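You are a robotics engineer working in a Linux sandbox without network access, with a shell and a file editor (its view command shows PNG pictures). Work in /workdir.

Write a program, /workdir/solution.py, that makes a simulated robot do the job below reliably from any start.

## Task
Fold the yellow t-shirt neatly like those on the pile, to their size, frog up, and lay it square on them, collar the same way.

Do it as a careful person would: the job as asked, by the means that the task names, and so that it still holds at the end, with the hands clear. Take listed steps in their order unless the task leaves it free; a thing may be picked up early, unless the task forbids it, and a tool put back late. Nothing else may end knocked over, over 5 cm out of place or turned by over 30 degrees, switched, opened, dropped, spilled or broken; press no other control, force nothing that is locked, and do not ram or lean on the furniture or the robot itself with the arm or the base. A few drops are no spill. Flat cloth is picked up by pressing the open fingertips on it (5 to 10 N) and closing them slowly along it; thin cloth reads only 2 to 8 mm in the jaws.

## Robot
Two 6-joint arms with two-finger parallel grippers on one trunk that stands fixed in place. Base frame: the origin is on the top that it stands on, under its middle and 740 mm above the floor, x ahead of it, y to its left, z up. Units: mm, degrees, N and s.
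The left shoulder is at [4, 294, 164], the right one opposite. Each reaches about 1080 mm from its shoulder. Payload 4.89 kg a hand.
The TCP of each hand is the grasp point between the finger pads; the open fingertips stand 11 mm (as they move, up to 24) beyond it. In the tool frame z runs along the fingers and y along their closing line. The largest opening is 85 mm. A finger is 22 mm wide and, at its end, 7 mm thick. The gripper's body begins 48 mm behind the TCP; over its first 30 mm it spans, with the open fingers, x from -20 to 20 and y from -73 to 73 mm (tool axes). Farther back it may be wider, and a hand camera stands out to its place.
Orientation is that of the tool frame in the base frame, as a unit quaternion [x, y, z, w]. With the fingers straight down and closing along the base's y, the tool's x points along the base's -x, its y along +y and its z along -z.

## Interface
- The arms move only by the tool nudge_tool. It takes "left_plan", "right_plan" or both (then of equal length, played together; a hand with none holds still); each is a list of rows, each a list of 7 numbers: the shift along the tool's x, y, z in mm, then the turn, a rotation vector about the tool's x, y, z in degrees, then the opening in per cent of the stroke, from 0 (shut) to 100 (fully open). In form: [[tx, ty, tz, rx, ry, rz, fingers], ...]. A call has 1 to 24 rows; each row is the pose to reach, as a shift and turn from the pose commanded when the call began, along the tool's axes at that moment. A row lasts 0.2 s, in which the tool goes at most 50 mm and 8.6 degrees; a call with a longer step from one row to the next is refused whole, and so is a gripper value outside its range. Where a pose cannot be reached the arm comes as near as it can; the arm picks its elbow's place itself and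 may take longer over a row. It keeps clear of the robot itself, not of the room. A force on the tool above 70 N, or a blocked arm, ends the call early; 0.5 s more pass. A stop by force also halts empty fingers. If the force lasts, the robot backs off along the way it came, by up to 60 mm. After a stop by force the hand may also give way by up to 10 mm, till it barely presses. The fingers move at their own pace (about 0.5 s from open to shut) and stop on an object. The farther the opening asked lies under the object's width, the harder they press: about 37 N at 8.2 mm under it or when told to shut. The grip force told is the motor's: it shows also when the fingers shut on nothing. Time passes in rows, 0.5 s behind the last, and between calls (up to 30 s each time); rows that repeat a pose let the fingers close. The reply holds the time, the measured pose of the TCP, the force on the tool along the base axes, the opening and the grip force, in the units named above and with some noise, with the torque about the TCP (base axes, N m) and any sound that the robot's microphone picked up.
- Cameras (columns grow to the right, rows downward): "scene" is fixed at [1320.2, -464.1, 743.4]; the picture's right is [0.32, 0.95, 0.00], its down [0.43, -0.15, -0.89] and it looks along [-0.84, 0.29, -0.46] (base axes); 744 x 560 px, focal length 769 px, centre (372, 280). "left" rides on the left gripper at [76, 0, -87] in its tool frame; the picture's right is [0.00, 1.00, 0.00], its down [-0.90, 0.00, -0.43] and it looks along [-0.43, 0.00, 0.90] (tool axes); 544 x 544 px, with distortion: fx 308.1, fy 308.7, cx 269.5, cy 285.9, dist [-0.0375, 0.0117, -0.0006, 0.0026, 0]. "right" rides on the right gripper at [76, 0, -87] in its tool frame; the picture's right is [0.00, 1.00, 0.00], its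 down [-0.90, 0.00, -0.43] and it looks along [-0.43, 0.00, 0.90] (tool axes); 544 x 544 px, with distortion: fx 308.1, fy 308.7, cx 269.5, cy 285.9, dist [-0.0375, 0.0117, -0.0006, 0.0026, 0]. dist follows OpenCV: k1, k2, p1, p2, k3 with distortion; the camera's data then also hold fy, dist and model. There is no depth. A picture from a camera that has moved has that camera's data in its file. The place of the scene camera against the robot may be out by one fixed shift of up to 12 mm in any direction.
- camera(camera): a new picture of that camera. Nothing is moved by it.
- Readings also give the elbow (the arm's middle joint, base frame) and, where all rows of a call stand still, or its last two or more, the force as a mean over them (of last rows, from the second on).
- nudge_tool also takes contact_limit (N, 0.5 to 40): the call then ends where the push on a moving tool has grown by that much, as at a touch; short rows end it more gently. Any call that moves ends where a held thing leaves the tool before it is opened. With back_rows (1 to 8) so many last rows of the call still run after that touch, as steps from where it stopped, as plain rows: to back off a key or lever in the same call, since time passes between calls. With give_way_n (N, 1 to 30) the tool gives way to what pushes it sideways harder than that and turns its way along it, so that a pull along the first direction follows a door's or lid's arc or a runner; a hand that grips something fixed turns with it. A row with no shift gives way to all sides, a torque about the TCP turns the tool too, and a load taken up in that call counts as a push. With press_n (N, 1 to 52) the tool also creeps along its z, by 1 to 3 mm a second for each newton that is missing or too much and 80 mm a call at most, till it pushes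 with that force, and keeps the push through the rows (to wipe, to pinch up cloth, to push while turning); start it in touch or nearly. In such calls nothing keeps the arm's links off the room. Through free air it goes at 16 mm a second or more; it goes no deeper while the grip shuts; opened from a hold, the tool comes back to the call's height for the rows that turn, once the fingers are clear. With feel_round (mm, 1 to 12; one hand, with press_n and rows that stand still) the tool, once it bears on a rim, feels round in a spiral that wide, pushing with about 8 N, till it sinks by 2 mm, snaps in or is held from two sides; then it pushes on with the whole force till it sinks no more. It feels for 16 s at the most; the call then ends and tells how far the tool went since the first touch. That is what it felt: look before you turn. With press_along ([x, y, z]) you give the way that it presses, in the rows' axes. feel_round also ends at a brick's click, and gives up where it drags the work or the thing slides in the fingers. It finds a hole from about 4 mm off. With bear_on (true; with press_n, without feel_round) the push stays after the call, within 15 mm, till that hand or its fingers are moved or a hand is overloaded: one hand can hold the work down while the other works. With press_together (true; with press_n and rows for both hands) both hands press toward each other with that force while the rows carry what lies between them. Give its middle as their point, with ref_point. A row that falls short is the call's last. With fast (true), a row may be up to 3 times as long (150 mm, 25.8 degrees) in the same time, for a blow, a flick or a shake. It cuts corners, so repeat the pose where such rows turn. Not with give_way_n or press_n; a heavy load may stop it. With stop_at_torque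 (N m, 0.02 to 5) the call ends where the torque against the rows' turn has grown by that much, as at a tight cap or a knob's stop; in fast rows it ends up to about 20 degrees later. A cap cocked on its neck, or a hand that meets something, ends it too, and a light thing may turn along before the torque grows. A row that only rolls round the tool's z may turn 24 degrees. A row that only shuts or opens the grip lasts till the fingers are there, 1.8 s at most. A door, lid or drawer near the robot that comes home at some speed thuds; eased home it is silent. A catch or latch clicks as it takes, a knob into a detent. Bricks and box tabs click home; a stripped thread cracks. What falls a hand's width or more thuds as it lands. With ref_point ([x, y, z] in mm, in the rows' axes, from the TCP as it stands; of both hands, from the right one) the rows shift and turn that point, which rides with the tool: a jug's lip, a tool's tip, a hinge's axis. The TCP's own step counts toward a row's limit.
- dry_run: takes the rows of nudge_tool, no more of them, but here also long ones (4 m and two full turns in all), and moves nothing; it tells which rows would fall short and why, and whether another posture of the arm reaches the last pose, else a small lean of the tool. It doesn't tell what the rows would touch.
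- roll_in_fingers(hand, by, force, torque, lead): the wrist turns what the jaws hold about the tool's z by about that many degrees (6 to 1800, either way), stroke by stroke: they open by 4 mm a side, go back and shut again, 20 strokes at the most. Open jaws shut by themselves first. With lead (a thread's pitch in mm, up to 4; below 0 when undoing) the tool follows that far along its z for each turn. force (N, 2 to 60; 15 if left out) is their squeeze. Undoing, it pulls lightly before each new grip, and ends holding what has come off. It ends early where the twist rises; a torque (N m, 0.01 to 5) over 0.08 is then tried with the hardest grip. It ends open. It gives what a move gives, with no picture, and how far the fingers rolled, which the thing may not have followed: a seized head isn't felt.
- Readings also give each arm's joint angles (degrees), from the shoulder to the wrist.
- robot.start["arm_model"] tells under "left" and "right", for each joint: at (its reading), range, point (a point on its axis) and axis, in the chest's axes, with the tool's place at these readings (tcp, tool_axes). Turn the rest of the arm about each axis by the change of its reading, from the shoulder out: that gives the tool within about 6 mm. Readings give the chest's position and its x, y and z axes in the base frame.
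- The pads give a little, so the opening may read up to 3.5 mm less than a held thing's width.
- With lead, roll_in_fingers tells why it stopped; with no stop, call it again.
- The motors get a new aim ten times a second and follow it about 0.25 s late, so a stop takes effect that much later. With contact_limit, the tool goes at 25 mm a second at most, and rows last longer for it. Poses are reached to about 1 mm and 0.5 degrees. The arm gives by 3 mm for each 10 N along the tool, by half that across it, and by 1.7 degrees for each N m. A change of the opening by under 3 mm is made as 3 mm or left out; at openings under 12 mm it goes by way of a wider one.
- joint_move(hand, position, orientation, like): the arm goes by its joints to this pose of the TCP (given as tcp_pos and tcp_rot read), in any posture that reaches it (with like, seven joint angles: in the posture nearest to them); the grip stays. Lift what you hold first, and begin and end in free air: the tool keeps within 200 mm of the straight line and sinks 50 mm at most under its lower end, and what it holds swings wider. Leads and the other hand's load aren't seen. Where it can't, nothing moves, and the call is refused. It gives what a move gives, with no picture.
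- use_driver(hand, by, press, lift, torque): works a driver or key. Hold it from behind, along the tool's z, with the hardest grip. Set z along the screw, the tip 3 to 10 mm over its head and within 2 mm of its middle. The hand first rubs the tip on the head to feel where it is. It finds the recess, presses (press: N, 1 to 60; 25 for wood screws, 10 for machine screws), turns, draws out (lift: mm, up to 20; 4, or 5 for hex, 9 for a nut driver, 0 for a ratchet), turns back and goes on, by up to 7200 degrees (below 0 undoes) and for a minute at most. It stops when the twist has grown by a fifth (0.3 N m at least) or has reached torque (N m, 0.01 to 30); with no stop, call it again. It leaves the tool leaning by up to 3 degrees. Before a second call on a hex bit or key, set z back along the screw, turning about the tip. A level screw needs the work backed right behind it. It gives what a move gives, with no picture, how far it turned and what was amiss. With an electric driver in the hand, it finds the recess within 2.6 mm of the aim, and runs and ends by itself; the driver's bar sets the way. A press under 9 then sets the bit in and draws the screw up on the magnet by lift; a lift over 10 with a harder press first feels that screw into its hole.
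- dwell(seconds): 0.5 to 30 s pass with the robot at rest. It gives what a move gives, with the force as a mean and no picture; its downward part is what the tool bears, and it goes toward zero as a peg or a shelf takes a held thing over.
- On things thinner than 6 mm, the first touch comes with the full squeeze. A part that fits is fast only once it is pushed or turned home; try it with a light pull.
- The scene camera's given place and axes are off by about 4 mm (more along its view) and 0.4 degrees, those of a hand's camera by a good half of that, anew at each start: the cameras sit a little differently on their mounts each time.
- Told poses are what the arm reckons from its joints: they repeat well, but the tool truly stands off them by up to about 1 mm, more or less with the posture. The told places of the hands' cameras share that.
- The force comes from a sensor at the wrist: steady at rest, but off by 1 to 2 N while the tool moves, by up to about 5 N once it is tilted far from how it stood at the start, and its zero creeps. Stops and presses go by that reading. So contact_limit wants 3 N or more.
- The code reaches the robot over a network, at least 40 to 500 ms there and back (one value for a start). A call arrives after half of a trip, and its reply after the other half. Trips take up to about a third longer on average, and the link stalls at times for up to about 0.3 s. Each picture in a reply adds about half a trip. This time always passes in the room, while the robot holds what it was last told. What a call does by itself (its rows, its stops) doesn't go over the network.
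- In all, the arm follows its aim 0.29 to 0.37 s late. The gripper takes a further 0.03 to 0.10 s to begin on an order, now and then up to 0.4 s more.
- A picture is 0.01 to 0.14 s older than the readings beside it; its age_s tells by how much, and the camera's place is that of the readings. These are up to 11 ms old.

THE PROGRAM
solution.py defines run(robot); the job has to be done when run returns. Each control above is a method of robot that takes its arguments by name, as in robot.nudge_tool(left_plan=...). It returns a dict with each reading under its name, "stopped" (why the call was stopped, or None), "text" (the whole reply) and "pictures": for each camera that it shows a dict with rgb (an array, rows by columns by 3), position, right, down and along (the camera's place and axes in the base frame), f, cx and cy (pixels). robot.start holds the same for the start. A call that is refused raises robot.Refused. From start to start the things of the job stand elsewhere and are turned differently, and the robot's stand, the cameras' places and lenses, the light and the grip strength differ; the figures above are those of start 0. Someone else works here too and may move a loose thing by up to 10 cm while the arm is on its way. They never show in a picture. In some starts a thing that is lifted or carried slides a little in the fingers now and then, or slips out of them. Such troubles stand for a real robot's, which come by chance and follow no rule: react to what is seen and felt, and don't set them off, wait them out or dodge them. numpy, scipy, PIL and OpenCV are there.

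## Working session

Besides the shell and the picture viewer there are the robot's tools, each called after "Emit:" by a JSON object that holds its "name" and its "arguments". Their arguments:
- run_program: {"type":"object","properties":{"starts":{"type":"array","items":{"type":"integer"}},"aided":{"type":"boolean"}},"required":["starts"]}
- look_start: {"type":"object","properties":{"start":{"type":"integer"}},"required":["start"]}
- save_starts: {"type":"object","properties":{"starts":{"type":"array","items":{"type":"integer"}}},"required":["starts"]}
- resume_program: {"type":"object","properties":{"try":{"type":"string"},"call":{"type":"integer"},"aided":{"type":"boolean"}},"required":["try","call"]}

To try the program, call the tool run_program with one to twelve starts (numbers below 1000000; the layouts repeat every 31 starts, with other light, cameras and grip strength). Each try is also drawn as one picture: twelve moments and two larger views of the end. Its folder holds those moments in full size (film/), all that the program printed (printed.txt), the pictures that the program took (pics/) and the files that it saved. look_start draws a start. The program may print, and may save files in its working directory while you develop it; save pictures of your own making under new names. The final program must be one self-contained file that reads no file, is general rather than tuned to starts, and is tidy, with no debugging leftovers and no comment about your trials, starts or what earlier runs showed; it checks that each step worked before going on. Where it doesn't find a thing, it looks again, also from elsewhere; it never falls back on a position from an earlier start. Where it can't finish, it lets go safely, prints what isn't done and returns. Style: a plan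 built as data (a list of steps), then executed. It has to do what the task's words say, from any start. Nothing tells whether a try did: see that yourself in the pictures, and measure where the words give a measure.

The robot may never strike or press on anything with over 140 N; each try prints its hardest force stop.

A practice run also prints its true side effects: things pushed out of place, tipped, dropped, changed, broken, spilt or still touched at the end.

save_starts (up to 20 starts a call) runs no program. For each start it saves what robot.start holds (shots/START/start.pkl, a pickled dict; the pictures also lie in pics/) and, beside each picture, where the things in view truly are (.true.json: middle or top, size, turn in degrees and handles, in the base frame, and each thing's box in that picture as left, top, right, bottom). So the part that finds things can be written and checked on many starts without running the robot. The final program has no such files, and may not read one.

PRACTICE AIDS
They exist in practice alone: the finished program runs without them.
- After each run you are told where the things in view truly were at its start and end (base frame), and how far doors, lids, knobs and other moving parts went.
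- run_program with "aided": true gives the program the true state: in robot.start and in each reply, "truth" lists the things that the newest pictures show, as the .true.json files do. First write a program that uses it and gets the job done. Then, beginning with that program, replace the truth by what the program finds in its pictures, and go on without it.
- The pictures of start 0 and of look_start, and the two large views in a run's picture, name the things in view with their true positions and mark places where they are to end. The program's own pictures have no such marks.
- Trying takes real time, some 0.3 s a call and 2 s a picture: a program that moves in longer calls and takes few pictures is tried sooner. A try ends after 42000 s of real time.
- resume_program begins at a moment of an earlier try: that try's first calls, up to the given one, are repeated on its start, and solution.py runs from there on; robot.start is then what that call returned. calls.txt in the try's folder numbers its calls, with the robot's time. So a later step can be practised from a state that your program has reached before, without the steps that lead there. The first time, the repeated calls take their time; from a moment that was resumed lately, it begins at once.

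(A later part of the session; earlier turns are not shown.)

View /workdir/view/a.png

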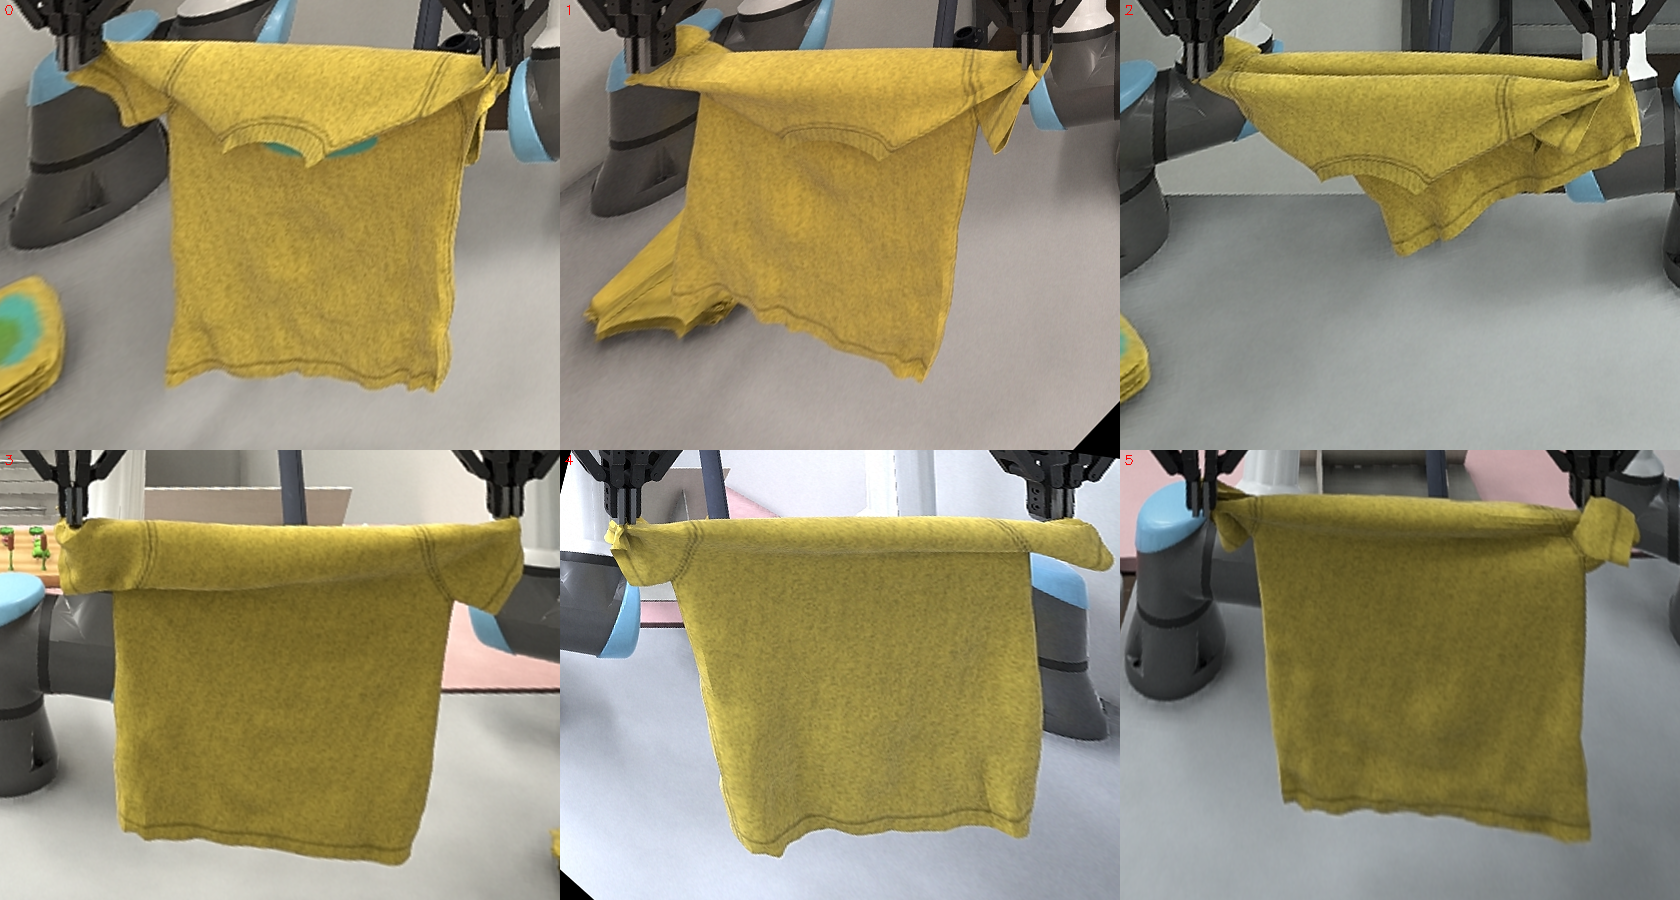

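```bash
cd /workdir/dev; cat > core.py <<'E'
from dataclasses import dataclass, replace

import cv2
import numpy as np
from scipy import ndimage, optimize
from scipy.spatial.transform import Rotation

HANDS = ("left", "right")
SIDE = {"left": 1.0, "right": -1.0}
DOWN = np.diag([-1.0, 1.0, -1.0])
UP = np.array([0.0, 0.0, 1.0])
TIP = 24.0            # shut fingertips beyond the TCP
STROKE = 85.0
WALL = 550.0          # the arms stay over their own table
ROW_MM, ROW_DEG, CALL_ROWS = 48.0, 8.0, 24


class Setback(Exception):
    """A move did not go as planned."""


# ---------------------------------------------------------------- geometry

def unit(v):
    v = np.asarray(v, float)
    return v / max(np.linalg.norm(v), 1e-9)


def heading(v):
    return float(np.degrees(np.arctan2(v[1], v[0])))


def direction(angle):
    return np.array([np.cos(np.radians(angle)), np.sin(np.radians(angle))])


def across(v):
    return np.array([-v[1], v[0]])


def wrap(angle, period=360.0):
    return (angle + period / 2) % period - period / 2


def at(xy, z):
    return np.array([xy[0], xy[1], z], float)


def tool_axes(yaw, lean):
    """Tool frames for a yaw and for leans (degrees that the wrist leans along x and y)."""
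    lean = np.atleast_2d(lean)
    tilt = Rotation.from_rotvec(np.c_[-lean[:, 1], lean[:, 0], np.zeros(len(lean))], degrees=True)
    return (tilt * Rotation.from_euler("z", yaw, degrees=True)).as_matrix() @ DOWN


def yaw_and_lean(axes):
    back = -axes[:, 2]
    lean = unit(back[:2]) * np.degrees(np.arccos(np.clip(back[2], -1, 1)))
    level = DOWN @ tool_axes(0.0, lean)[0].T @ axes
    return heading(-level[:2, 0]), lean


# ---------------------------------------------------------------- arm model

TOOL_BALLS = np.array([[0, 0, -185, 48], [0, 0, -130, 46], [0, 0, -75, 40], [0, 42, -50, 24],
                       [0, -42, -50, 24], [82, 0, -110, 34], [-38, 0, -85, 28]], float)
RADII = np.r_[80, 66, 56, 56, 56, 64, 64, 45, 45, 58, 55, 55, TOOL_BALLS[:, 3]]
ELBOW, WRIST, HAND = 6, 9, 12
MAST = np.array([[25, 0, 65, 55]] + [[-0.24 * z + 12, 0, z, 24] for z in range(130, 900, 50)], float)


def gaps(a, radii_a, b, radii_b):
    """Least gap between two sets of balls, for each pose of the first."""
    apart = np.linalg.norm(a[:, :, None] - b[..., None, :, :], axis=-1)
    return (apart - radii_a[:, None] - radii_b).min(axis=(1, 2))


def arm_balls(hand, tip, axes):
    """Balls that cover the arm in these tool poses, and its room (mm) to each of its limits."""
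    s = SIDE[hand]
    base = np.array([60.0, 420.0 * s, 164.0])
    z = axes[:, :, 2]
    tcp = tip - TIP * z
    hub = tcp - 242 * z - base
    radius = np.hypot(hub[:, 0], hub[:, 1])
    turn = np.arctan2(hub[:, 1], hub[:, 0]) + s * np.arcsin(134 / np.maximum(radius, 135))
    out = np.c_[np.cos(turn), np.sin(turn), np.zeros(len(turn))]
    inward = -s * np.cross(UP, out)
    link = -s * np.cross(z, inward)
    link /= np.linalg.norm(link, axis=1, keepdims=True)
    wrist = hub - 100 * link
    far, high = (wrist * out).sum(1), wrist[:, 2]
    span = np.hypot(far, high)
    bend = np.arccos(np.clip((span ** 2 - 425 ** 2 - 392 ** 2) / (2 * 425 * 392), -1, 1))
    rise = np.arctan2(far, high) - np.arctan2(392 * np.sin(bend), 425 + 392 * np.cos(bend))
    roll = np.degrees(np.arctan2((np.cross(link, -axes[:, :, 0]) * z).sum(1), -(link * axes[:, :, 0]).sum(1)))
    upper = 425 * (np.sin(rise)[:, None] * out + np.cos(rise)[:, None] * UP)
    elbow = upper + 7 * inward
    knuckle = wrist - 127 * inward
    links = [0 * upper - 100 * UP] + [138 * inward + upper * t for t in np.linspace(0, 1, 5)]
    links += [elbow + (knuckle - elbow) * t for t in np.linspace(0, 1, 4)] + [wrist, hub]
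    balls = np.concatenate([np.stack(links, 1) + base,
                            tcp[:, None] + TOOL_BALLS[:, :3] @ axes.transpose(0, 2, 1)], 1)
    wide = np.abs(balls[:, :, 1])
    room = np.stack([
        805 - span, span - 125, radius - 190, 165 - np.abs(roll),
        WALL - 72 - wide[:, [ELBOW, WRIST]].max(1),
        (WALL - wide[:, WRIST + 1:] - RADII[WRIST + 1:]).min(1),
        (balls[:, WRIST:, 2] - RADII[WRIST:]).min(1) + 10,
        gaps(balls[:, 1:], RADII[1:], MAST[:, :3], MAST[:, 3]) - 10,
        gaps(balls[:, HAND:], RADII[HAND:], balls[:, None, :6], RADII[:6]) - 5], 1)
    return balls, room


def crowding(room, comfort=12.0):
    return (np.maximum(comfort - room, 0) ** 2).sum(-1)


# ---------------------------------------------------------------- motion

@dataclass
class Way:
    """A waypoint of one hand: fingertip place, yaw, opening (mm), lean, and how far the lean may differ."""
    tip: np.ndarray
    yaw: float
    opening: float
    lean: tuple = (0.0, 0.0)
    slack: float = 45.0
    level: bool = False       # keep both fingertips at one height
    speed: float = ROW_MM

    def vector(self):
        return np.r_[self.tip, self.yaw, self.opening, self.lean]

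    def leans(self):
        if self.level:
            return self.lean + np.arange(-(self.slack // 5), self.slack // 5 + 1)[:, None] * 5 * direction(self.yaw)
        steps = np.arange(-(self.slack // 7), self.slack // 7 + 1) * 7
        grid = np.stack(np.meshgrid(steps, steps), -1).reshape(-1, 2)
        grid = self.lean + grid[np.hypot(*grid.T) <= self.slack]
        return grid[np.hypot(*grid.T) <= max(58, np.hypot(*self.lean) + 1)]


def refine(paths):
    """Cuts the hands' paths into short pieces; returns the nodes and where the given waypoints lie among them."""
    nodes = {hand: [path[0]] for hand, path in paths.items()}
    marks = [0]
    for k in range(1, len(paths["left"])):
        pieces = max(1, *(int(np.linalg.norm(path[k].tip - path[k - 1].tip) / 90) + 1 for path in paths.values()))
        for hand, path in paths.items():
            a, b = path[k - 1], path[k]
            for t in np.arange(1, pieces) / pieces:
                v = a.vector() + t * (b.vector() - a.vector())
                free = 45.0 if v[2] > 110 and max(a.slack, b.slack) > 0 else max(a.slack, b.slack)
                nodes[hand].append(Way(v[:3], v[3], v[4], v[5:], free, speed=b.speed))
            nodes[hand].append(b)
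        marks.append(marks[-1] + pieces)
    return nodes, marks


def choose_leans(nodes):
    """Leans the tools along their paths so that both arms keep clear; returns the poses and the least room."""
    options = {}
    for hand, ways in nodes.items():
        options[hand] = []
        for k, way in enumerate(ways):
            leans = way.leans() if k else np.array([way.lean])
            balls, room = arm_balls(hand, way.tip, tool_axes(way.yaw, leans))
            options[hand].append((leans, balls, room, crowding(room) + 0.05 * ((leans - way.lean) ** 2).sum(1)))
    chosen, least = {}, {}
    for hand, other in (HANDS, HANDS[::-1]) * 2:
        total, links, rooms = np.zeros(1), [], []
        for k, (leans, balls, room, cost) in enumerate(options[hand]):
            room = room.min(1)
            if other in chosen:
                between = gaps(balls[:, ELBOW:], RADII[ELBOW:], options[other][k][1][chosen[other][k], 1:], RADII[1:]) - 10
                cost, room = cost + crowding(between[:, None]), np.minimum(room, between)
            step = total[:, None] + 0.1 * ((options[hand][max(k - 1, 0)][0][:, None] - leans) ** 2).sum(-1)
            links.append(step.argmin(0))
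            rooms.append(room)
            total = step.min(0) + cost
        picks = [int(total.argmin())]
        for link in links[:0:-1]:
            picks.append(int(link[picks[-1]]))
        chosen[hand] = picks[::-1]
        left_over = np.array([room[i] for room, i in zip(rooms, chosen[hand])])
        least[hand] = left_over[-1] if left_over[0] < 0 and (np.diff(np.minimum(left_over, 0)) >= 0).all() else left_over[1:].min()
    poses = {hand: np.array([replace(way, lean=option[0][i]).vector()
                             for way, option, i in zip(nodes[hand], options[hand], chosen[hand])]) for hand in HANDS}
    return poses, min(least.values())


class Arms:
    """Moves both hands through waypoints given in the base frame."""

    def __init__(self, robot):
        self.robot = robot
        self.reading = robot.start
        self.pose = {}
        for hand in HANDS:
            self.pose[hand] = Way(np.zeros(3), 0.0, 0.0 if self.reading[hand + "_finger_force"] > 5 else self.width(hand))
            self.follow(hand, True)

    def width(self, hand):
        return float(self.reading[hand + "_gripper_width"])

    def force(self, hand):
        return np.array(self.reading[hand + "_force"])

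    def holds(self, hand):
        return self.width(hand) > 0.8

    def follow(self, hand, turned):
        """Brings the commanded pose, which the rows count from, in line with the reading."""
        way = self.pose[hand]
        axes = Rotation.from_quat(self.reading[hand + "_tcp_rot"]).as_matrix()
        yaw, lean = yaw_and_lean(axes)
        if turned or max(abs(wrap(yaw - way.yaw)), *np.abs(lean - way.lean)) > 2:
            way = replace(way, yaw=way.yaw + wrap(yaw - way.yaw), lean=lean)
        z = tool_axes(way.yaw, way.lean)[0][:, 2]
        push = -self.force(hand) @ z
        tip = np.array(self.reading[hand + "_tcp_pos"]) + z * (TIP + (0.3 * push if push > 3 else 0))
        self.pose[hand] = replace(way, tip=tip)

    def plan(self, paths):
        """Rows (pose vectors) for each hand, and the least room that the arms have on the way."""
        count = len(next(iter(paths.values())))
        full = {}
        for hand in HANDS:
            here = replace(self.pose[hand], slack=0.0, level=False, speed=ROW_MM)
            full[hand] = [here] + list(paths.get(hand, [here] * count))
        nodes, marks = refine(full)
        poses, room = choose_leans(nodes)
        effort = np.zeros(marks[-1])
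        for hand in paths:
            change = np.diff(poses[hand], axis=0)
            turn = np.linalg.norm(change[:, [3, 5, 6]], axis=1)
            shift = np.linalg.norm(change[:, :3], axis=1) + TIP * np.radians(np.hypot(*change[:, 5:].T))
            effort = np.maximum.reduce([effort, turn / (ROW_DEG - 0.5), np.abs(change[:, 4]) / 40,
                                        shift / [way.speed for way in nodes[hand][1:]]])
        clock = np.r_[0, np.cumsum(effort + 1e-3)]
        times = np.concatenate([np.linspace(clock[a], clock[b], int(clock[b] - clock[a]) + 2)[1:]
                                for a, b in zip(marks, marks[1:])])
        return {hand: np.stack([np.interp(times, clock, column) for column in poses[hand].T], 1) for hand in paths}, room

    def send(self, rows, **options):
        """Plays rows; returns why they were stopped, if they were."""
        count = len(next(iter(rows.values())))
        for part in np.array_split(np.arange(count), -(-count // CALL_ROWS)):
            plans = {}
            for hand, poses in rows.items():
                way, poses = self.pose[hand], poses[part]
                start = tool_axes(way.yaw, way.lean)[0]
                axes = np.concatenate([tool_axes(v[3], v[5:]) for v in poses])
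                shifts = (poses[:, :3] - TIP * axes[:, :, 2] - way.tip + TIP * start[:, 2]) @ start
                turns = Rotation.from_matrix(start.T @ axes).as_rotvec(degrees=True)
                plans[hand + "_plan"] = np.c_[shifts, turns, np.clip(poses[:, 4] / STROKE * 100, 0, 100)].tolist()
            self.reading = self.robot.nudge_tool(**plans, **options)
            stopped = self.reading["stopped"]
            for hand, poses in rows.items():
                v = poses[part[-1]]
                shut = stopped and self.pose[hand].opening == 0 and self.width(hand) < 15
                self.pose[hand] = Way(v[:3], v[3], 0.0 if shut else v[4], v[5:])
                self.follow(hand, bool(stopped))
            if stopped:
                return stopped
        return None

    def move(self, paths, **options):
        rows, room = self.plan(paths)
        if room < -12:
            raise Setback("the arms have no room for a move")
        stopped = self.send(rows, **options)
        if stopped and not ("contact_limit" in options and "as was asked" in stopped):
            raise Setback(stopped)
        return stopped

    def picture(self, camera):
        return self.robot.camera(camera=camera)["pictures"][camera]
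E
sed -i 's/    apart = np.linalg.norm(a\[:, :, None\] - b\[..., None, :, :\], axis=-1)/    apart = np.linalg.norm(a[:, :, None] - b, axis=-1)/' core.py
cat > /tmp/t.py <<'E'
import sys,time; sys.path.insert(0,'/workdir/dev')
exec(open('/workdir/dev/core.py').read())
np.set_printoptions(precision=0,suppress=True,linewidth=200)
R=Rotation.from_quat([0.303, 0.921, -0.173, 0.173]).as_matrix()
y,l=yaw_and_lean(R); print(y,l,np.abs(tool_axes(y,l)[0]-R).max())
b,r=arm_balls('left',np.array([399.6,308.6,355.9])+24*R[:,2],R[None]); print(b[0,[1,5,6,9,10,11]],r)
# maps of needed lean
for z,lev in ((4,True),(400,False),(480,False)):
  for hand in HANDS[:1]:
    print(hand,z)
    ys=range(-450,451,50); print('    ',' '.join(f'{y:4d}' for y in ys))
    for x in range(100,701,50):
        row=[]
        for y in ys:
            w=Way(np.array([x,y,z],float),-90. if not lev else 0.,0,level=False,slack=49); L=w.leans()
            b,r=arm_balls(hand,w.tip,tool_axes(w.yaw,L)); ok=r.min(1)>0
            row.append(f'{int(np.hypot(*L[ok].T).min()):4d}' if ok.any() else '   -')
        print(f'{x:4d}',' '.join(row))
E
python3 /tmp/t.py
```

```text
-36.421400683396605 [-13.  25.] 2.220446049250313e-16
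[[ 120.  296.  164.]
 [ -90.  194.  519.]
 [-147.  311.  519.]
 [ 202.  482.  568.]
 [ 258.  367.  568.]
 [ 348.  411.  569.]] [[372. 308.  98. 103.  -4.  84. 377.  97. 227.]]
left 4
     -450 -400 -350 -300 -250 -200 -150 -100  -50    0   50  100  150  200  250  300  350  400  450
 100    9    0    0    0    0    0    0    0   14   21   14    0    7   19   28   35   46    -    -
 150    7    0    0    0    0    0    0    0    7    7    7    0    0   14   15   25   35   35   28
 200    0    0    0    0    0    0    0    0    0    0    0    0    0    0    7   14   25   21   14
 250    0    0    0    0    0    0    0    0    0    0    0    0    0    0    0    7    9    7    7
 300    0    0    0    0    0    0    0    0    0    0    0    0    0    0    0    0    0    0    7
 350    7    0    0    0    0    0    0    0    0    0    0    0    0    0    0    0    0    0    9
 400    7    0    0    0    0    0    0    0    0    0    0    0    0    0    0    0    0    7   14
 450   14    7    0    0    0    0    0    0    0    0    0    0    0    0    0    0    0    7   19
 500   15    7    0    0    0    0    0    0    0    0    0    0    0    0    0    0    0    7   21
 550   22   14    7    0    0    0    0    0    0    0    0    0    0    0    0    0    0    7   21
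 600   28   19    9    0    0    0    0    0    0    0    0    0    0    0    0    0    0    7   21
 650   37   25   15    7    0    0    0    0    0    0    0    0    0    0    0    0    0   14   21
 700    -   35   25   15    7    0    0    0    0    0    0    0    0    0    0    0    0   14   21
left 400
     -450 -400 -350 -300 -250 -200 -150 -100  -50    0   50  100  150  200  250  300  350  400  450
 100   22   14    7    0    0    0    0    0    0    7   14   25   35   25   21   22   28   35   37
 150   25   14    7    0    0    0    0    0    0    7   14   19   25   15   14    9   19   22   28
 200   25   15    7    0    0    0    0    0    0    0    7   15   19   14    0    7    9   14   15
 250   28   19    9    7    0    0    0    0    0    0    0    9   14    7    0    0    0    0    7
 300   28   21   14    7    0    0    0    0    0    0    0    0    0    0    0    0    0    0    7
 350   31   22   15    7    0    0    0    0    0    0    0    0    0    0    0    0    0    0    9
 400   35   25   19    9    7    0    0    0    0    0    0    0    0    0    0    0    0    7   14
 450   37   28   22   15    7    0    0    0    0    0    0    0    0    0    0    0    0    7   19
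 500   44   35   25   19   14    7    0    0    0    0    0    0    0    0    0    0    0    7   21
 550   46   37   29   25   15    9    7    0    0    0    0    0    0    0    0    0    0    7   21
 600    -   44   35   28   19   15    9    7    0    0    0    0    0    0    0    0    0    7   21
 650    -    -   40   35   28   19   15    9    7    0    0    0    0    0    0    0    0   14   21
 700    -    -    -   39   35   25   19   15    9    7    0    0    0    0    0    0    0   14   21
left 480
     -450 -400 -350 -300 -250 -200 -150 -100  -50    0   50  100  150  200  250  300  350  400  450
 100   35   28   19   14    7    0    0    0    0    0    9   19   28   25   21   22   25   35   37
 150   35   28   19   14    7    0    0    0    0    0    7   15   25   15    7    9   19   22   28
 200   35   28   21   14    7    0    0    0    0    0    7    9   14    9    0    7    9   14   15
 250   35   28   21   14    7    0    0    0    0    0    0    7    7    7    0    0    0    0    7
 300   37   28   22   15    7    0    0    0    0    0    0    0    0    0    0    0    0    0    7
 350   40   31   25   19    9    7    0    0    0    0    0    0    0    0    0    0    0    0    9
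 400   44   35   28   22   15    7    0    0    0    0    0    0    0    0    0    0    0    7   14
 450   46   37   31   25   19    9    7    0    0    0    0    0    0    0    0    0    0    7   19
 500    -   44   35   28   22   15    9    7    0    0    0    0    0    0    0    0    0    7   21
 550    -   46   39   31   25   19   15    9    7    0    0    0    0    0    0    0    0    7   21
 600    -    -   44   37   29   25   19   15    9    7    0    0    0    0    0    0    0    7   21
 650    -    -    -   44   35   29   25   19   15    9    7    7    0    0    0    0    0   14   21
 700    -    -    -    -   44   35   29   25   19   15   14    9    7    7    0    0    0   14   21
```

```bash
cd /workdir; ls; ls dev runs view | head -120; cat mk.sh; cat dev/core.py
```

```text
dev
mk.sh
montage.py
pics
runs
shots
solution.py
start0
view
dev:
core.py
e1.py
e2.py
e3.py
kin.py
lib0.py
vis0.py

runs:
002_start1
004_start0
005_start0
005_start3
005_start6
006_start0
006_start1
006_start10
006_start11
006_start18
006_start21
006_start22
006_start24
006_start3
006_start4
006_start6
006_start8

view:
a.png
b.png
#!/bin/bash
cd /workdir/dev; cat "$@" > ../solution.py
from dataclasses import dataclass, replace

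import cv2
import numpy as np
from scipy import ndimage, optimize
from scipy.spatial.transform import Rotation

HANDS = ("left", "right")
SIDE = {"left": 1.0, "right": -1.0}
DOWN = np.diag([-1.0, 1.0, -1.0])
UP = np.array([0.0, 0.0, 1.0])
TIP = 24.0            # shut fingertips beyond the TCP
STROKE = 85.0
WALL = 550.0          # the arms stay over their own table
ROW_MM, ROW_DEG, CALL_ROWS = 48.0, 8.0, 24


class Setback(Exception):
    """A move did not go as planned."""


# ---------------------------------------------------------------- geometry

def unit(v):
    v = np.asarray(v, float)
    return v / max(np.linalg.norm(v), 1e-9)


def heading(v):
    return float(np.degrees(np.arctan2(v[1], v[0])))


def direction(angle):
    return np.array([np.cos(np.radians(angle)), np.sin(np.radians(angle))])


def across(v):
    return np.array([-v[1], v[0]])


def wrap(angle, period=360.0):
    return (angle + period / 2) % period - period / 2


def at(xy, z):
    return np.array([xy[0], xy[1], z], float)


def tool_axes(yaw, lean):
    """Tool frames for a yaw and for leans (degrees that the wrist leans along x and y)."""
    lean = np.atleast_2d(lean)
    tilt = Rotation.from_rotvec(np.c_[-lean[:, 1], lean[:, 0], np.zeros(len(lean))], degrees=True)
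    return (tilt * Rotation.from_euler("z", yaw, degrees=True)).as_matrix() @ DOWN


def yaw_and_lean(axes):
    back = -axes[:, 2]
    lean = unit(back[:2]) * np.degrees(np.arccos(np.clip(back[2], -1, 1)))
    level = DOWN @ tool_axes(0.0, lean)[0].T @ axes
    return heading(-level[:2, 0]), lean


# ---------------------------------------------------------------- arm model

TOOL_BALLS = np.array([[0, 0, -185, 48], [0, 0, -130, 46], [0, 0, -75, 40], [0, 42, -50, 24],
                       [0, -42, -50, 24], [82, 0, -110, 34], [-38, 0, -85, 28]], float)
RADII = np.r_[80, 66, 56, 56, 56, 64, 64, 45, 45, 58, 55, 55, TOOL_BALLS[:, 3]]
ELBOW, WRIST, HAND = 6, 9, 12
MAST = np.array([[25, 0, 65, 55]] + [[-0.24 * z + 12, 0, z, 24] for z in range(130, 900, 50)], float)


def gaps(a, radii_a, b, radii_b):
    """Least gap between two sets of balls, for each pose of the first."""
    apart = np.linalg.norm(a[:, :, None] - b, axis=-1)
    return (apart - radii_a[:, None] - radii_b).min(axis=(1, 2))


def arm_balls(hand, tip, axes):
    """Balls that cover the arm in these tool poses, and its room (mm) to each of its limits."""
    s = SIDE[hand]
    base = np.array([60.0, 420.0 * s, 164.0])
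    z = axes[:, :, 2]
    tcp = tip - TIP * z
    hub = tcp - 242 * z - base
    radius = np.hypot(hub[:, 0], hub[:, 1])
    turn = np.arctan2(hub[:, 1], hub[:, 0]) + s * np.arcsin(134 / np.maximum(radius, 135))
    out = np.c_[np.cos(turn), np.sin(turn), np.zeros(len(turn))]
    inward = -s * np.cross(UP, out)
    link = -s * np.cross(z, inward)
    link /= np.linalg.norm(link, axis=1, keepdims=True)
    wrist = hub - 100 * link
    far, high = (wrist * out).sum(1), wrist[:, 2]
    span = np.hypot(far, high)
    bend = np.arccos(np.clip((span ** 2 - 425 ** 2 - 392 ** 2) / (2 * 425 * 392), -1, 1))
    rise = np.arctan2(far, high) - np.arctan2(392 * np.sin(bend), 425 + 392 * np.cos(bend))
    roll = np.degrees(np.arctan2((np.cross(link, -axes[:, :, 0]) * z).sum(1), -(link * axes[:, :, 0]).sum(1)))
    upper = 425 * (np.sin(rise)[:, None] * out + np.cos(rise)[:, None] * UP)
    elbow = upper + 7 * inward
    knuckle = wrist - 127 * inward
    links = [0 * upper - 100 * UP] + [138 * inward + upper * t for t in np.linspace(0, 1, 5)]
    links += [elbow + (knuckle - elbow) * t for t in np.linspace(0, 1, 4)] + [wrist, hub]
    balls = np.concatenate([np.stack(links, 1) + base,
                            tcp[:, None] + TOOL_BALLS[:, :3] @ axes.transpose(0, 2, 1)], 1)
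    wide = np.abs(balls[:, :, 1])
    room = np.stack([
        805 - span, span - 125, radius - 190, 165 - np.abs(roll),
        WALL - 72 - wide[:, [ELBOW, WRIST]].max(1),
        (WALL - wide[:, WRIST + 1:] - RADII[WRIST + 1:]).min(1),
        (balls[:, WRIST:, 2] - RADII[WRIST:]).min(1) + 10,
        gaps(balls[:, 1:], RADII[1:], MAST[:, :3], MAST[:, 3]) - 10,
        gaps(balls[:, HAND:], RADII[HAND:], balls[:, None, :6], RADII[:6]) - 5], 1)
    return balls, room


def crowding(room, comfort=12.0):
    return (np.maximum(comfort - room, 0) ** 2).sum(-1)


# ---------------------------------------------------------------- motion

@dataclass
class Way:
    """A waypoint of one hand: fingertip place, yaw, opening (mm), lean, and how far the lean may differ."""
    tip: np.ndarray
    yaw: float
    opening: float
    lean: tuple = (0.0, 0.0)
    slack: float = 45.0
    level: bool = False       # keep both fingertips at one height
    speed: float = ROW_MM

    def vector(self):
        return np.r_[self.tip, self.yaw, self.opening, self.lean]

    def leans(self):
        if self.level:
            return self.lean + np.arange(-(self.slack // 5), self.slack // 5 + 1)[:, None] * 5 * direction(self.yaw)
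        steps = np.arange(-(self.slack // 7), self.slack // 7 + 1) * 7
        grid = np.stack(np.meshgrid(steps, steps), -1).reshape(-1, 2)
        grid = self.lean + grid[np.hypot(*grid.T) <= self.slack]
        return grid[np.hypot(*grid.T) <= max(58, np.hypot(*self.lean) + 1)]


def refine(paths):
    """Cuts the hands' paths into short pieces; returns the nodes and where the given waypoints lie among them."""
    nodes = {hand: [path[0]] for hand, path in paths.items()}
    marks = [0]
    for k in range(1, len(paths["left"])):
        pieces = max(1, *(int(np.linalg.norm(path[k].tip - path[k - 1].tip) / 90) + 1 for path in paths.values()))
        for hand, path in paths.items():
            a, b = path[k - 1], path[k]
            for t in np.arange(1, pieces) / pieces:
                v = a.vector() + t * (b.vector() - a.vector())
                free = 45.0 if v[2] > 110 and max(a.slack, b.slack) > 0 else max(a.slack, b.slack)
                nodes[hand].append(Way(v[:3], v[3], v[4], v[5:], free, speed=b.speed))
            nodes[hand].append(b)
        marks.append(marks[-1] + pieces)
    return nodes, marks


def choose_leans(nodes):
    """Leans the tools along their paths so that both arms keep clear; returns the poses and the least room."""
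    options = {}
    for hand, ways in nodes.items():
        options[hand] = []
        for k, way in enumerate(ways):
            leans = way.leans() if k else np.array([way.lean])
            balls, room = arm_balls(hand, way.tip, tool_axes(way.yaw, leans))
            options[hand].append((leans, balls, room, crowding(room) + 0.05 * ((leans - way.lean) ** 2).sum(1)))
    chosen, least = {}, {}
    for hand, other in (HANDS, HANDS[::-1]) * 2:
        total, links, rooms = np.zeros(1), [], []
        for k, (leans, balls, room, cost) in enumerate(options[hand]):
            room = room.min(1)
            if other in chosen:
                between = gaps(balls[:, ELBOW:], RADII[ELBOW:], options[other][k][1][chosen[other][k], 1:], RADII[1:]) - 10
                cost, room = cost + crowding(between[:, None]), np.minimum(room, between)
            step = total[:, None] + 0.1 * ((options[hand][max(k - 1, 0)][0][:, None] - leans) ** 2).sum(-1)
            links.append(step.argmin(0))
            rooms.append(room)
            total = step.min(0) + cost
        picks = [int(total.argmin())]
        for link in links[:0:-1]:
            picks.append(int(link[picks[-1]]))
        chosen[hand] = picks[::-1]
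        left_over = np.array([room[i] for room, i in zip(rooms, chosen[hand])])
        least[hand] = left_over[-1] if left_over[0] < 0 and (np.diff(np.minimum(left_over, 0)) >= 0).all() else left_over[1:].min()
    poses = {hand: np.array([replace(way, lean=option[0][i]).vector()
                             for way, option, i in zip(nodes[hand], options[hand], chosen[hand])]) for hand in HANDS}
    return poses, min(least.values())


class Arms:
    """Moves both hands through waypoints given in the base frame."""

    def __init__(self, robot):
        self.robot = robot
        self.reading = robot.start
        self.pose = {}
        for hand in HANDS:
            self.pose[hand] = Way(np.zeros(3), 0.0, 0.0 if self.reading[hand + "_finger_force"] > 5 else self.width(hand))
            self.follow(hand, True)

    def width(self, hand):
        return float(self.reading[hand + "_gripper_width"])

    def force(self, hand):
        return np.array(self.reading[hand + "_force"])

    def holds(self, hand):
        return self.width(hand) > 0.8

    def follow(self, hand, turned):
        """Brings the commanded pose, which the rows count from, in line with the reading."""
        way = self.pose[hand]
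        axes = Rotation.from_quat(self.reading[hand + "_tcp_rot"]).as_matrix()
        yaw, lean = yaw_and_lean(axes)
        if turned or max(abs(wrap(yaw - way.yaw)), *np.abs(lean - way.lean)) > 2:
            way = replace(way, yaw=way.yaw + wrap(yaw - way.yaw), lean=lean)
        z = tool_axes(way.yaw, way.lean)[0][:, 2]
        push = -self.force(hand) @ z
        tip = np.array(self.reading[hand + "_tcp_pos"]) + z * (TIP + (0.3 * push if push > 3 else 0))
        self.pose[hand] = replace(way, tip=tip)

    def plan(self, paths):
        """Rows (pose vectors) for each hand, and the least room that the arms have on the way."""
        count = len(next(iter(paths.values())))
        full = {}
        for hand in HANDS:
            here = replace(self.pose[hand], slack=0.0, level=False, speed=ROW_MM)
            full[hand] = [here] + list(paths.get(hand, [here] * count))
        nodes, marks = refine(full)
        poses, room = choose_leans(nodes)
        effort = np.zeros(marks[-1])
        for hand in paths:
            change = np.diff(poses[hand], axis=0)
            turn = np.linalg.norm(change[:, [3, 5, 6]], axis=1)
            shift = np.linalg.norm(change[:, :3], axis=1) + TIP * np.radians(np.hypot(*change[:, 5:].T))
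            effort = np.maximum.reduce([effort, turn / (ROW_DEG - 0.5), np.abs(change[:, 4]) / 40,
                                        shift / [way.speed for way in nodes[hand][1:]]])
        clock = np.r_[0, np.cumsum(effort + 1e-3)]
        times = np.concatenate([np.linspace(clock[a], clock[b], int(clock[b] - clock[a]) + 2)[1:]
                                for a, b in zip(marks, marks[1:])])
        return {hand: np.stack([np.interp(times, clock, column) for column in poses[hand].T], 1) for hand in paths}, room

    def send(self, rows, **options):
        """Plays rows; returns why they were stopped, if they were."""
        count = len(next(iter(rows.values())))
        for part in np.array_split(np.arange(count), -(-count // CALL_ROWS)):
            plans = {}
            for hand, poses in rows.items():
                way, poses = self.pose[hand], poses[part]
                start = tool_axes(way.yaw, way.lean)[0]
                axes = np.concatenate([tool_axes(v[3], v[5:]) for v in poses])
                shifts = (poses[:, :3] - TIP * axes[:, :, 2] - way.tip + TIP * start[:, 2]) @ start
                turns = Rotation.from_matrix(start.T @ axes).as_rotvec(degrees=True)
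                plans[hand + "_plan"] = np.c_[shifts, turns, np.clip(poses[:, 4] / STROKE * 100, 0, 100)].tolist()
            self.reading = self.robot.nudge_tool(**plans, **options)
            stopped = self.reading["stopped"]
            for hand, poses in rows.items():
                v = poses[part[-1]]
                shut = stopped and self.pose[hand].opening == 0 and self.width(hand) < 15
                self.pose[hand] = Way(v[:3], v[3], 0.0 if shut else v[4], v[5:])
                self.follow(hand, bool(stopped))
            if stopped:
                return stopped
        return None

    def move(self, paths, **options):
        rows, room = self.plan(paths)
        if room < -12:
            raise Setback("the arms have no room for a move")
        stopped = self.send(rows, **options)
        if stopped and not ("contact_limit" in options and "as was asked" in stopped):
            raise Setback(stopped)
        return stopped

    def picture(self, camera):
        return self.robot.camera(camera=camera)["pictures"][camera]
```

```bash
cd /workdir; cat dev/lib0.py; cat dev/e3.py; cat dev/vis0.py; cat dev/kin.py
```

```text
import time, pickle, json
import numpy as np, cv2
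from scipy.spatial.transform import Rotation as Rot, Slerp
np.set_printoptions(precision=1,suppress=True,linewidth=200)
HANDS=('left','right')
def log(*a):
    with open('log.txt','a') as f: print(*a,file=f)

DOWN=np.diag([-1.,1.,-1.])
def rz(a): return Rot.from_euler('z',a,degrees=True).as_matrix()
def ry(a): return Rot.from_euler('y',a,degrees=True).as_matrix()
def rx(a): return Rot.from_euler('x',a,degrees=True).as_matrix()
def ori(yaw=0,pitch=0,roll=0):
    # pitch>0: fingers point forward (along yaw)
    return rz(yaw)@ry(-pitch)@rx(roll)@DOWN
class Rig:
    def __init__(s,robot):
        s.r=robot; s.last=robot.start; s.cmd={}; s.grip={}; s.n=0
        for h in HANDS:
            s.sync(h); w=s.last[h+'_gripper_width']; s.grip[h]=0. if s.last[h+'_finger_force']>5 else min(100.,w/0.85)
    def meas(s,h): return np.array(s.last[h+'_tcp_pos'],float),Rot.from_quat(s.last[h+'_tcp_rot']).as_matrix()
    def sync(s,h): s.cmd[h]=s.meas(h)
    def send(s,paths,**kw):
        # paths: hand -> list of (p,R,g)
        n=len(next(iter(paths.values())))
        for i in range(0,n,24):
            a={}
            for h,P in paths.items():
                p0,R0=s.cmd[h]
                a[h+'_plan']=[[*map(float,R0.T@(p-p0)),*map(float,Rot.from_matrix(R0.T@R).as_rotvec(degrees=True)),float(g)] for p,R,g in P[i:i+24]]
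            t0=time.time()
            s.last=o=s.r.nudge_tool(**a,**kw)
            for h,P in paths.items():
                p,R,g=P[i:i+24][-1]; s.cmd[h]=(p,R); s.grip[h]=g
                e=s.meas(h)[0]-p
                log(f"  t={o['t']:.1f} real={time.time()-t0:.1f} {h} at {s.meas(h)[0]} err {e} F {o[h+'_force']} w {o[h+'_gripper_width']} gf {o[h+'_finger_force']} q {o[h+'_joint angles']} stop {o['stopped']}")
                if o['stopped'] or np.linalg.norm(e)>4 or 'press_n' in kw: s.sync(h)
            if o['stopped']: break
        return s.last
    def move(s,v=40,w=7,hold=0,**tg):
        # tg: hand -> list of waypoints (p,R,g); None keeps
        kw={k:tg.pop(k) for k in list(tg) if k not in HANDS}
        tg={h:(x if isinstance(x,list) else [x]) for h,x in tg.items()}
        cur={h:(*s.cmd[h],s.grip[h]) for h in tg}; paths={h:[] for h in tg}
        for k in range(len(next(iter(tg.values())))):
            nx={h:tuple(cur[h][j] if tg[h][k][j] is None else (np.array(tg[h][k][j],float)) for j in range(3)) for h in tg}
            n=1
            for h in tg:
                n=max(n,int(np.ceil(np.linalg.norm(nx[h][0]-cur[h][0])/v)),int(np.ceil(np.degrees(Rot.from_matrix(cur[h][1].T@nx[h][1]).magnitude())/w)))
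            for h in tg:
                rv=Rot.from_matrix(cur[h][1].T@nx[h][1]).as_rotvec()
                for i in range(1,n+1):
                    u=i/n
                    paths[h].append((cur[h][0]+(nx[h][0]-cur[h][0])*u,cur[h][1]@Rot.from_rotvec(rv*u).as_matrix(),cur[h][2]+(nx[h][2]-cur[h][2])*u))
            cur=nx
        for h in tg: paths[h]+= [paths[h][-1]]*hold
        return s.send(paths,**kw)
    def pic(s,c):
        t0=time.time()
        o=s.r.camera(camera=c); s.n+=1
        p=o['pictures'][c]
        tr=[x for x in o.get('truth',[]) if x['name']=='yellow t-shirt'] if isinstance(o.get('truth',[]),list) else o.get('truth')
        log("PIC",c,json.dumps(tr[0] if tr else None))
        if tr: s.T=tr[0]
        return p
def wrap(a,m=360): return (a+m/2)%m-m/2
def ang(v): return np.degrees(np.arctan2(v[1],v[0]))
def unit(v): v=np.array(v,float); return v/np.linalg.norm(v)
def pinch(g,pts,w=45,z0=38):
    g.move(v=48,w=8.4,**{h:[([*p,130],ori(y),w),([*p,z0],None,w)] for h,(p,y) in pts.items()})
    paths={h:[(*g.cmd[h],w)]*1+[(*g.cmd[h],w*(1-i/4)) for i in range(1,5)]+[(*g.cmd[h],0)]*1 for h in pts}
    g.send(paths,press_n=7)
def look(g,s):
    n,f=('right','left') if s>0 else ('left','right')
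    g.move(v=48,w=8.4,**{n:([400,-s*200,430],ori(0,-15),100),f:([380,s*230,400],ori(0,-15),100)})
    g.pic(n); g.pic(f)
def run(robot):
    log('wall',time.time())
    g=Rig(robot); T=[x for x in robot.start['truth'] if x['name']=='yellow t-shirt'][0]; c=np.array(T['centre'][:2]); oc=np.array(T['own_corners'])[:,:2]
    s=1 if c[1]<0 else -1
    n,f=('right','left') if s>0 else ('left','right')
    ref=np.array([[395.0, -73.0], [445.0, -117.0], [477.0, -145.0], [329.0, -24.0]])
    a=ang(oc[2]-oc[3])-ang(ref[2]-ref[3])
    M=lambda p: c+rz(a)[:2,:2]@(np.array(p)-[414,-74])
    look(g,s)
    p,y=M([312,-28]),wrap(-35+a,180)
    pinch(g,{n:(p,y)})
    g.move(v=48,w=8.4,hold=3,**{n:[([*p,200],None,0),([400,-s*330,540],ori(y),0)]})
    g.pic('scene')
    g.move(v=48,w=8.4,**{n:[([400,-s*360,440],None,0),([400,-s*200,200],None,0),([400,s*10,35],None,0),(None,None,50),([400,s*10,120],None,50)]})
    look(g,s)
    oc=np.array(g.T['own_corners'])[:,:2]; neck=np.array(g.T['neck'][:2])
    A,B=(oc[2],oc[3]) if oc[2][1]>oc[3][1] else (oc[3],oc[2])
    cc=np.array(g.T['centre'][:2])
    A=A+12*unit(cc-A); B=B+12*unit(cc-B)
    y=wrap(ang(A-B)-90)
    pinch(g,{'left':(A,y),'right':(B,y)})
    d=np.linalg.norm(A-B); y0=-s*140
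    g.move(v=48,w=8.4,left=[([*A,120],None,0),([350,y0+d/2,440],ori(0),0)],right=[([*B,120],None,0),([350,y0-d/2,440],ori(0),0)])
    g.move(v=5,contact_limit=4,left=([350,y0+215,440],None,0),right=([350,y0-215,440],None,0))
    g.pic('left'); g.pic('right'); g.pic('scene')
    yl,yr=g.cmd['left'][0][1]-2,g.cmd['right'][0][1]+2
    P=[(150,400),(150,330),(300,150),(520,32)]
    g.move(v=48,left=[([x,yl,z],None,0) for x,z in P]+[(None,None,45),([520,yl,120],None,45)],right=[([x,yr,z],None,0) for x,z in P]+[(None,None,45),([520,yr,120],None,45)])
    look(g,s)
    g.pic('scene')
    log('wall',time.time())
import json,cv2,numpy as np,glob,os
def load(png):
    c=json.load(open(png[:-4]+'.json'))
    c={k:(np.array(v) if isinstance(v,list) else v) for k,v in c.items()}
    c['rgb']=cv2.imread(png)[:,:,::-1].copy(); return c
def project(c,P):
    d=np.asarray(P,float)-c['position']; z=d@c['along']; x=d@c['right']/z; y=d@c['down']/z
    if 'dist' in c:
        k1,k2,p1,p2,k3=c['dist']; r=x*x+y*y; g=1+k1*r+k2*r*r+k3*r**3
        x,y=x*g+2*p1*x*y+p2*(r+2*x*x),y*g+p1*(r+2*y*y)+2*p2*x*y
    return np.stack([c['f']*x+c['cx'],c.get('fy',c['f'])*y+c['cy']],-1)
def ortho(c,z=4,x0=0,x1=700,y0=-560,y1=560,s=1.):
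    X,Y=np.meshgrid(np.arange(x0,x1,s),np.arange(y0,y1,s),indexing='ij')
    uv=project(c,np.stack([X,Y,np.full_like(X,z)],-1)).astype('f')
    return cv2.remap(c['rgb'],uv[...,0],uv[...,1],cv2.INTER_CUBIC)
def ik(hand,p,R):
    s=1. if hand=='left' else -1.
    B=np.array([60.,420.*s,164.]); z=R[:,2]; W=p-242*z-B
    r=np.hypot(W[0],W[1])
    if r<150: return None
    th=np.arctan2(W[1],W[0])+s*np.arcsin(134/r)
    h=np.array([np.cos(th),np.sin(th),0]); n=np.array([-h[1],h[0],0])
    a=np.cross(z,n); a/=np.linalg.norm(a)
    V=W-100*a; u,w=V@h,V[2]; d=np.hypot(u,w)
    if d>812: return None
    q4=np.arccos((d*d-425**2-392**2)/(2*425*392))
    q2=np.arctan2(u,w)-np.arctan2(392*np.sin(q4),425+392*np.cos(q4))
    q5=q2+q4-np.arctan2(-a[2],a@h)
    q6=np.arccos(-s*(z@n))
    x=-R[:,0]; q7=-s*np.arctan2(np.cross(a,x)@z,a@x)
    q=np.degrees([-s*th,q2,q4,q5,q6,q7])
    E=B+425*(np.sin(q2)*h+np.cos(q2)*np.array([0,0,1.]))
    pts=dict(sh=B-s*138*n,el0=E-s*138*n,el=E-s*7*n,w1=B+u*h+[0,0,w]-s*7*n,w2=B+u*h+[0,0,w]-s*134*n,w3=W+B,tcp=p)
    return q,pts
```

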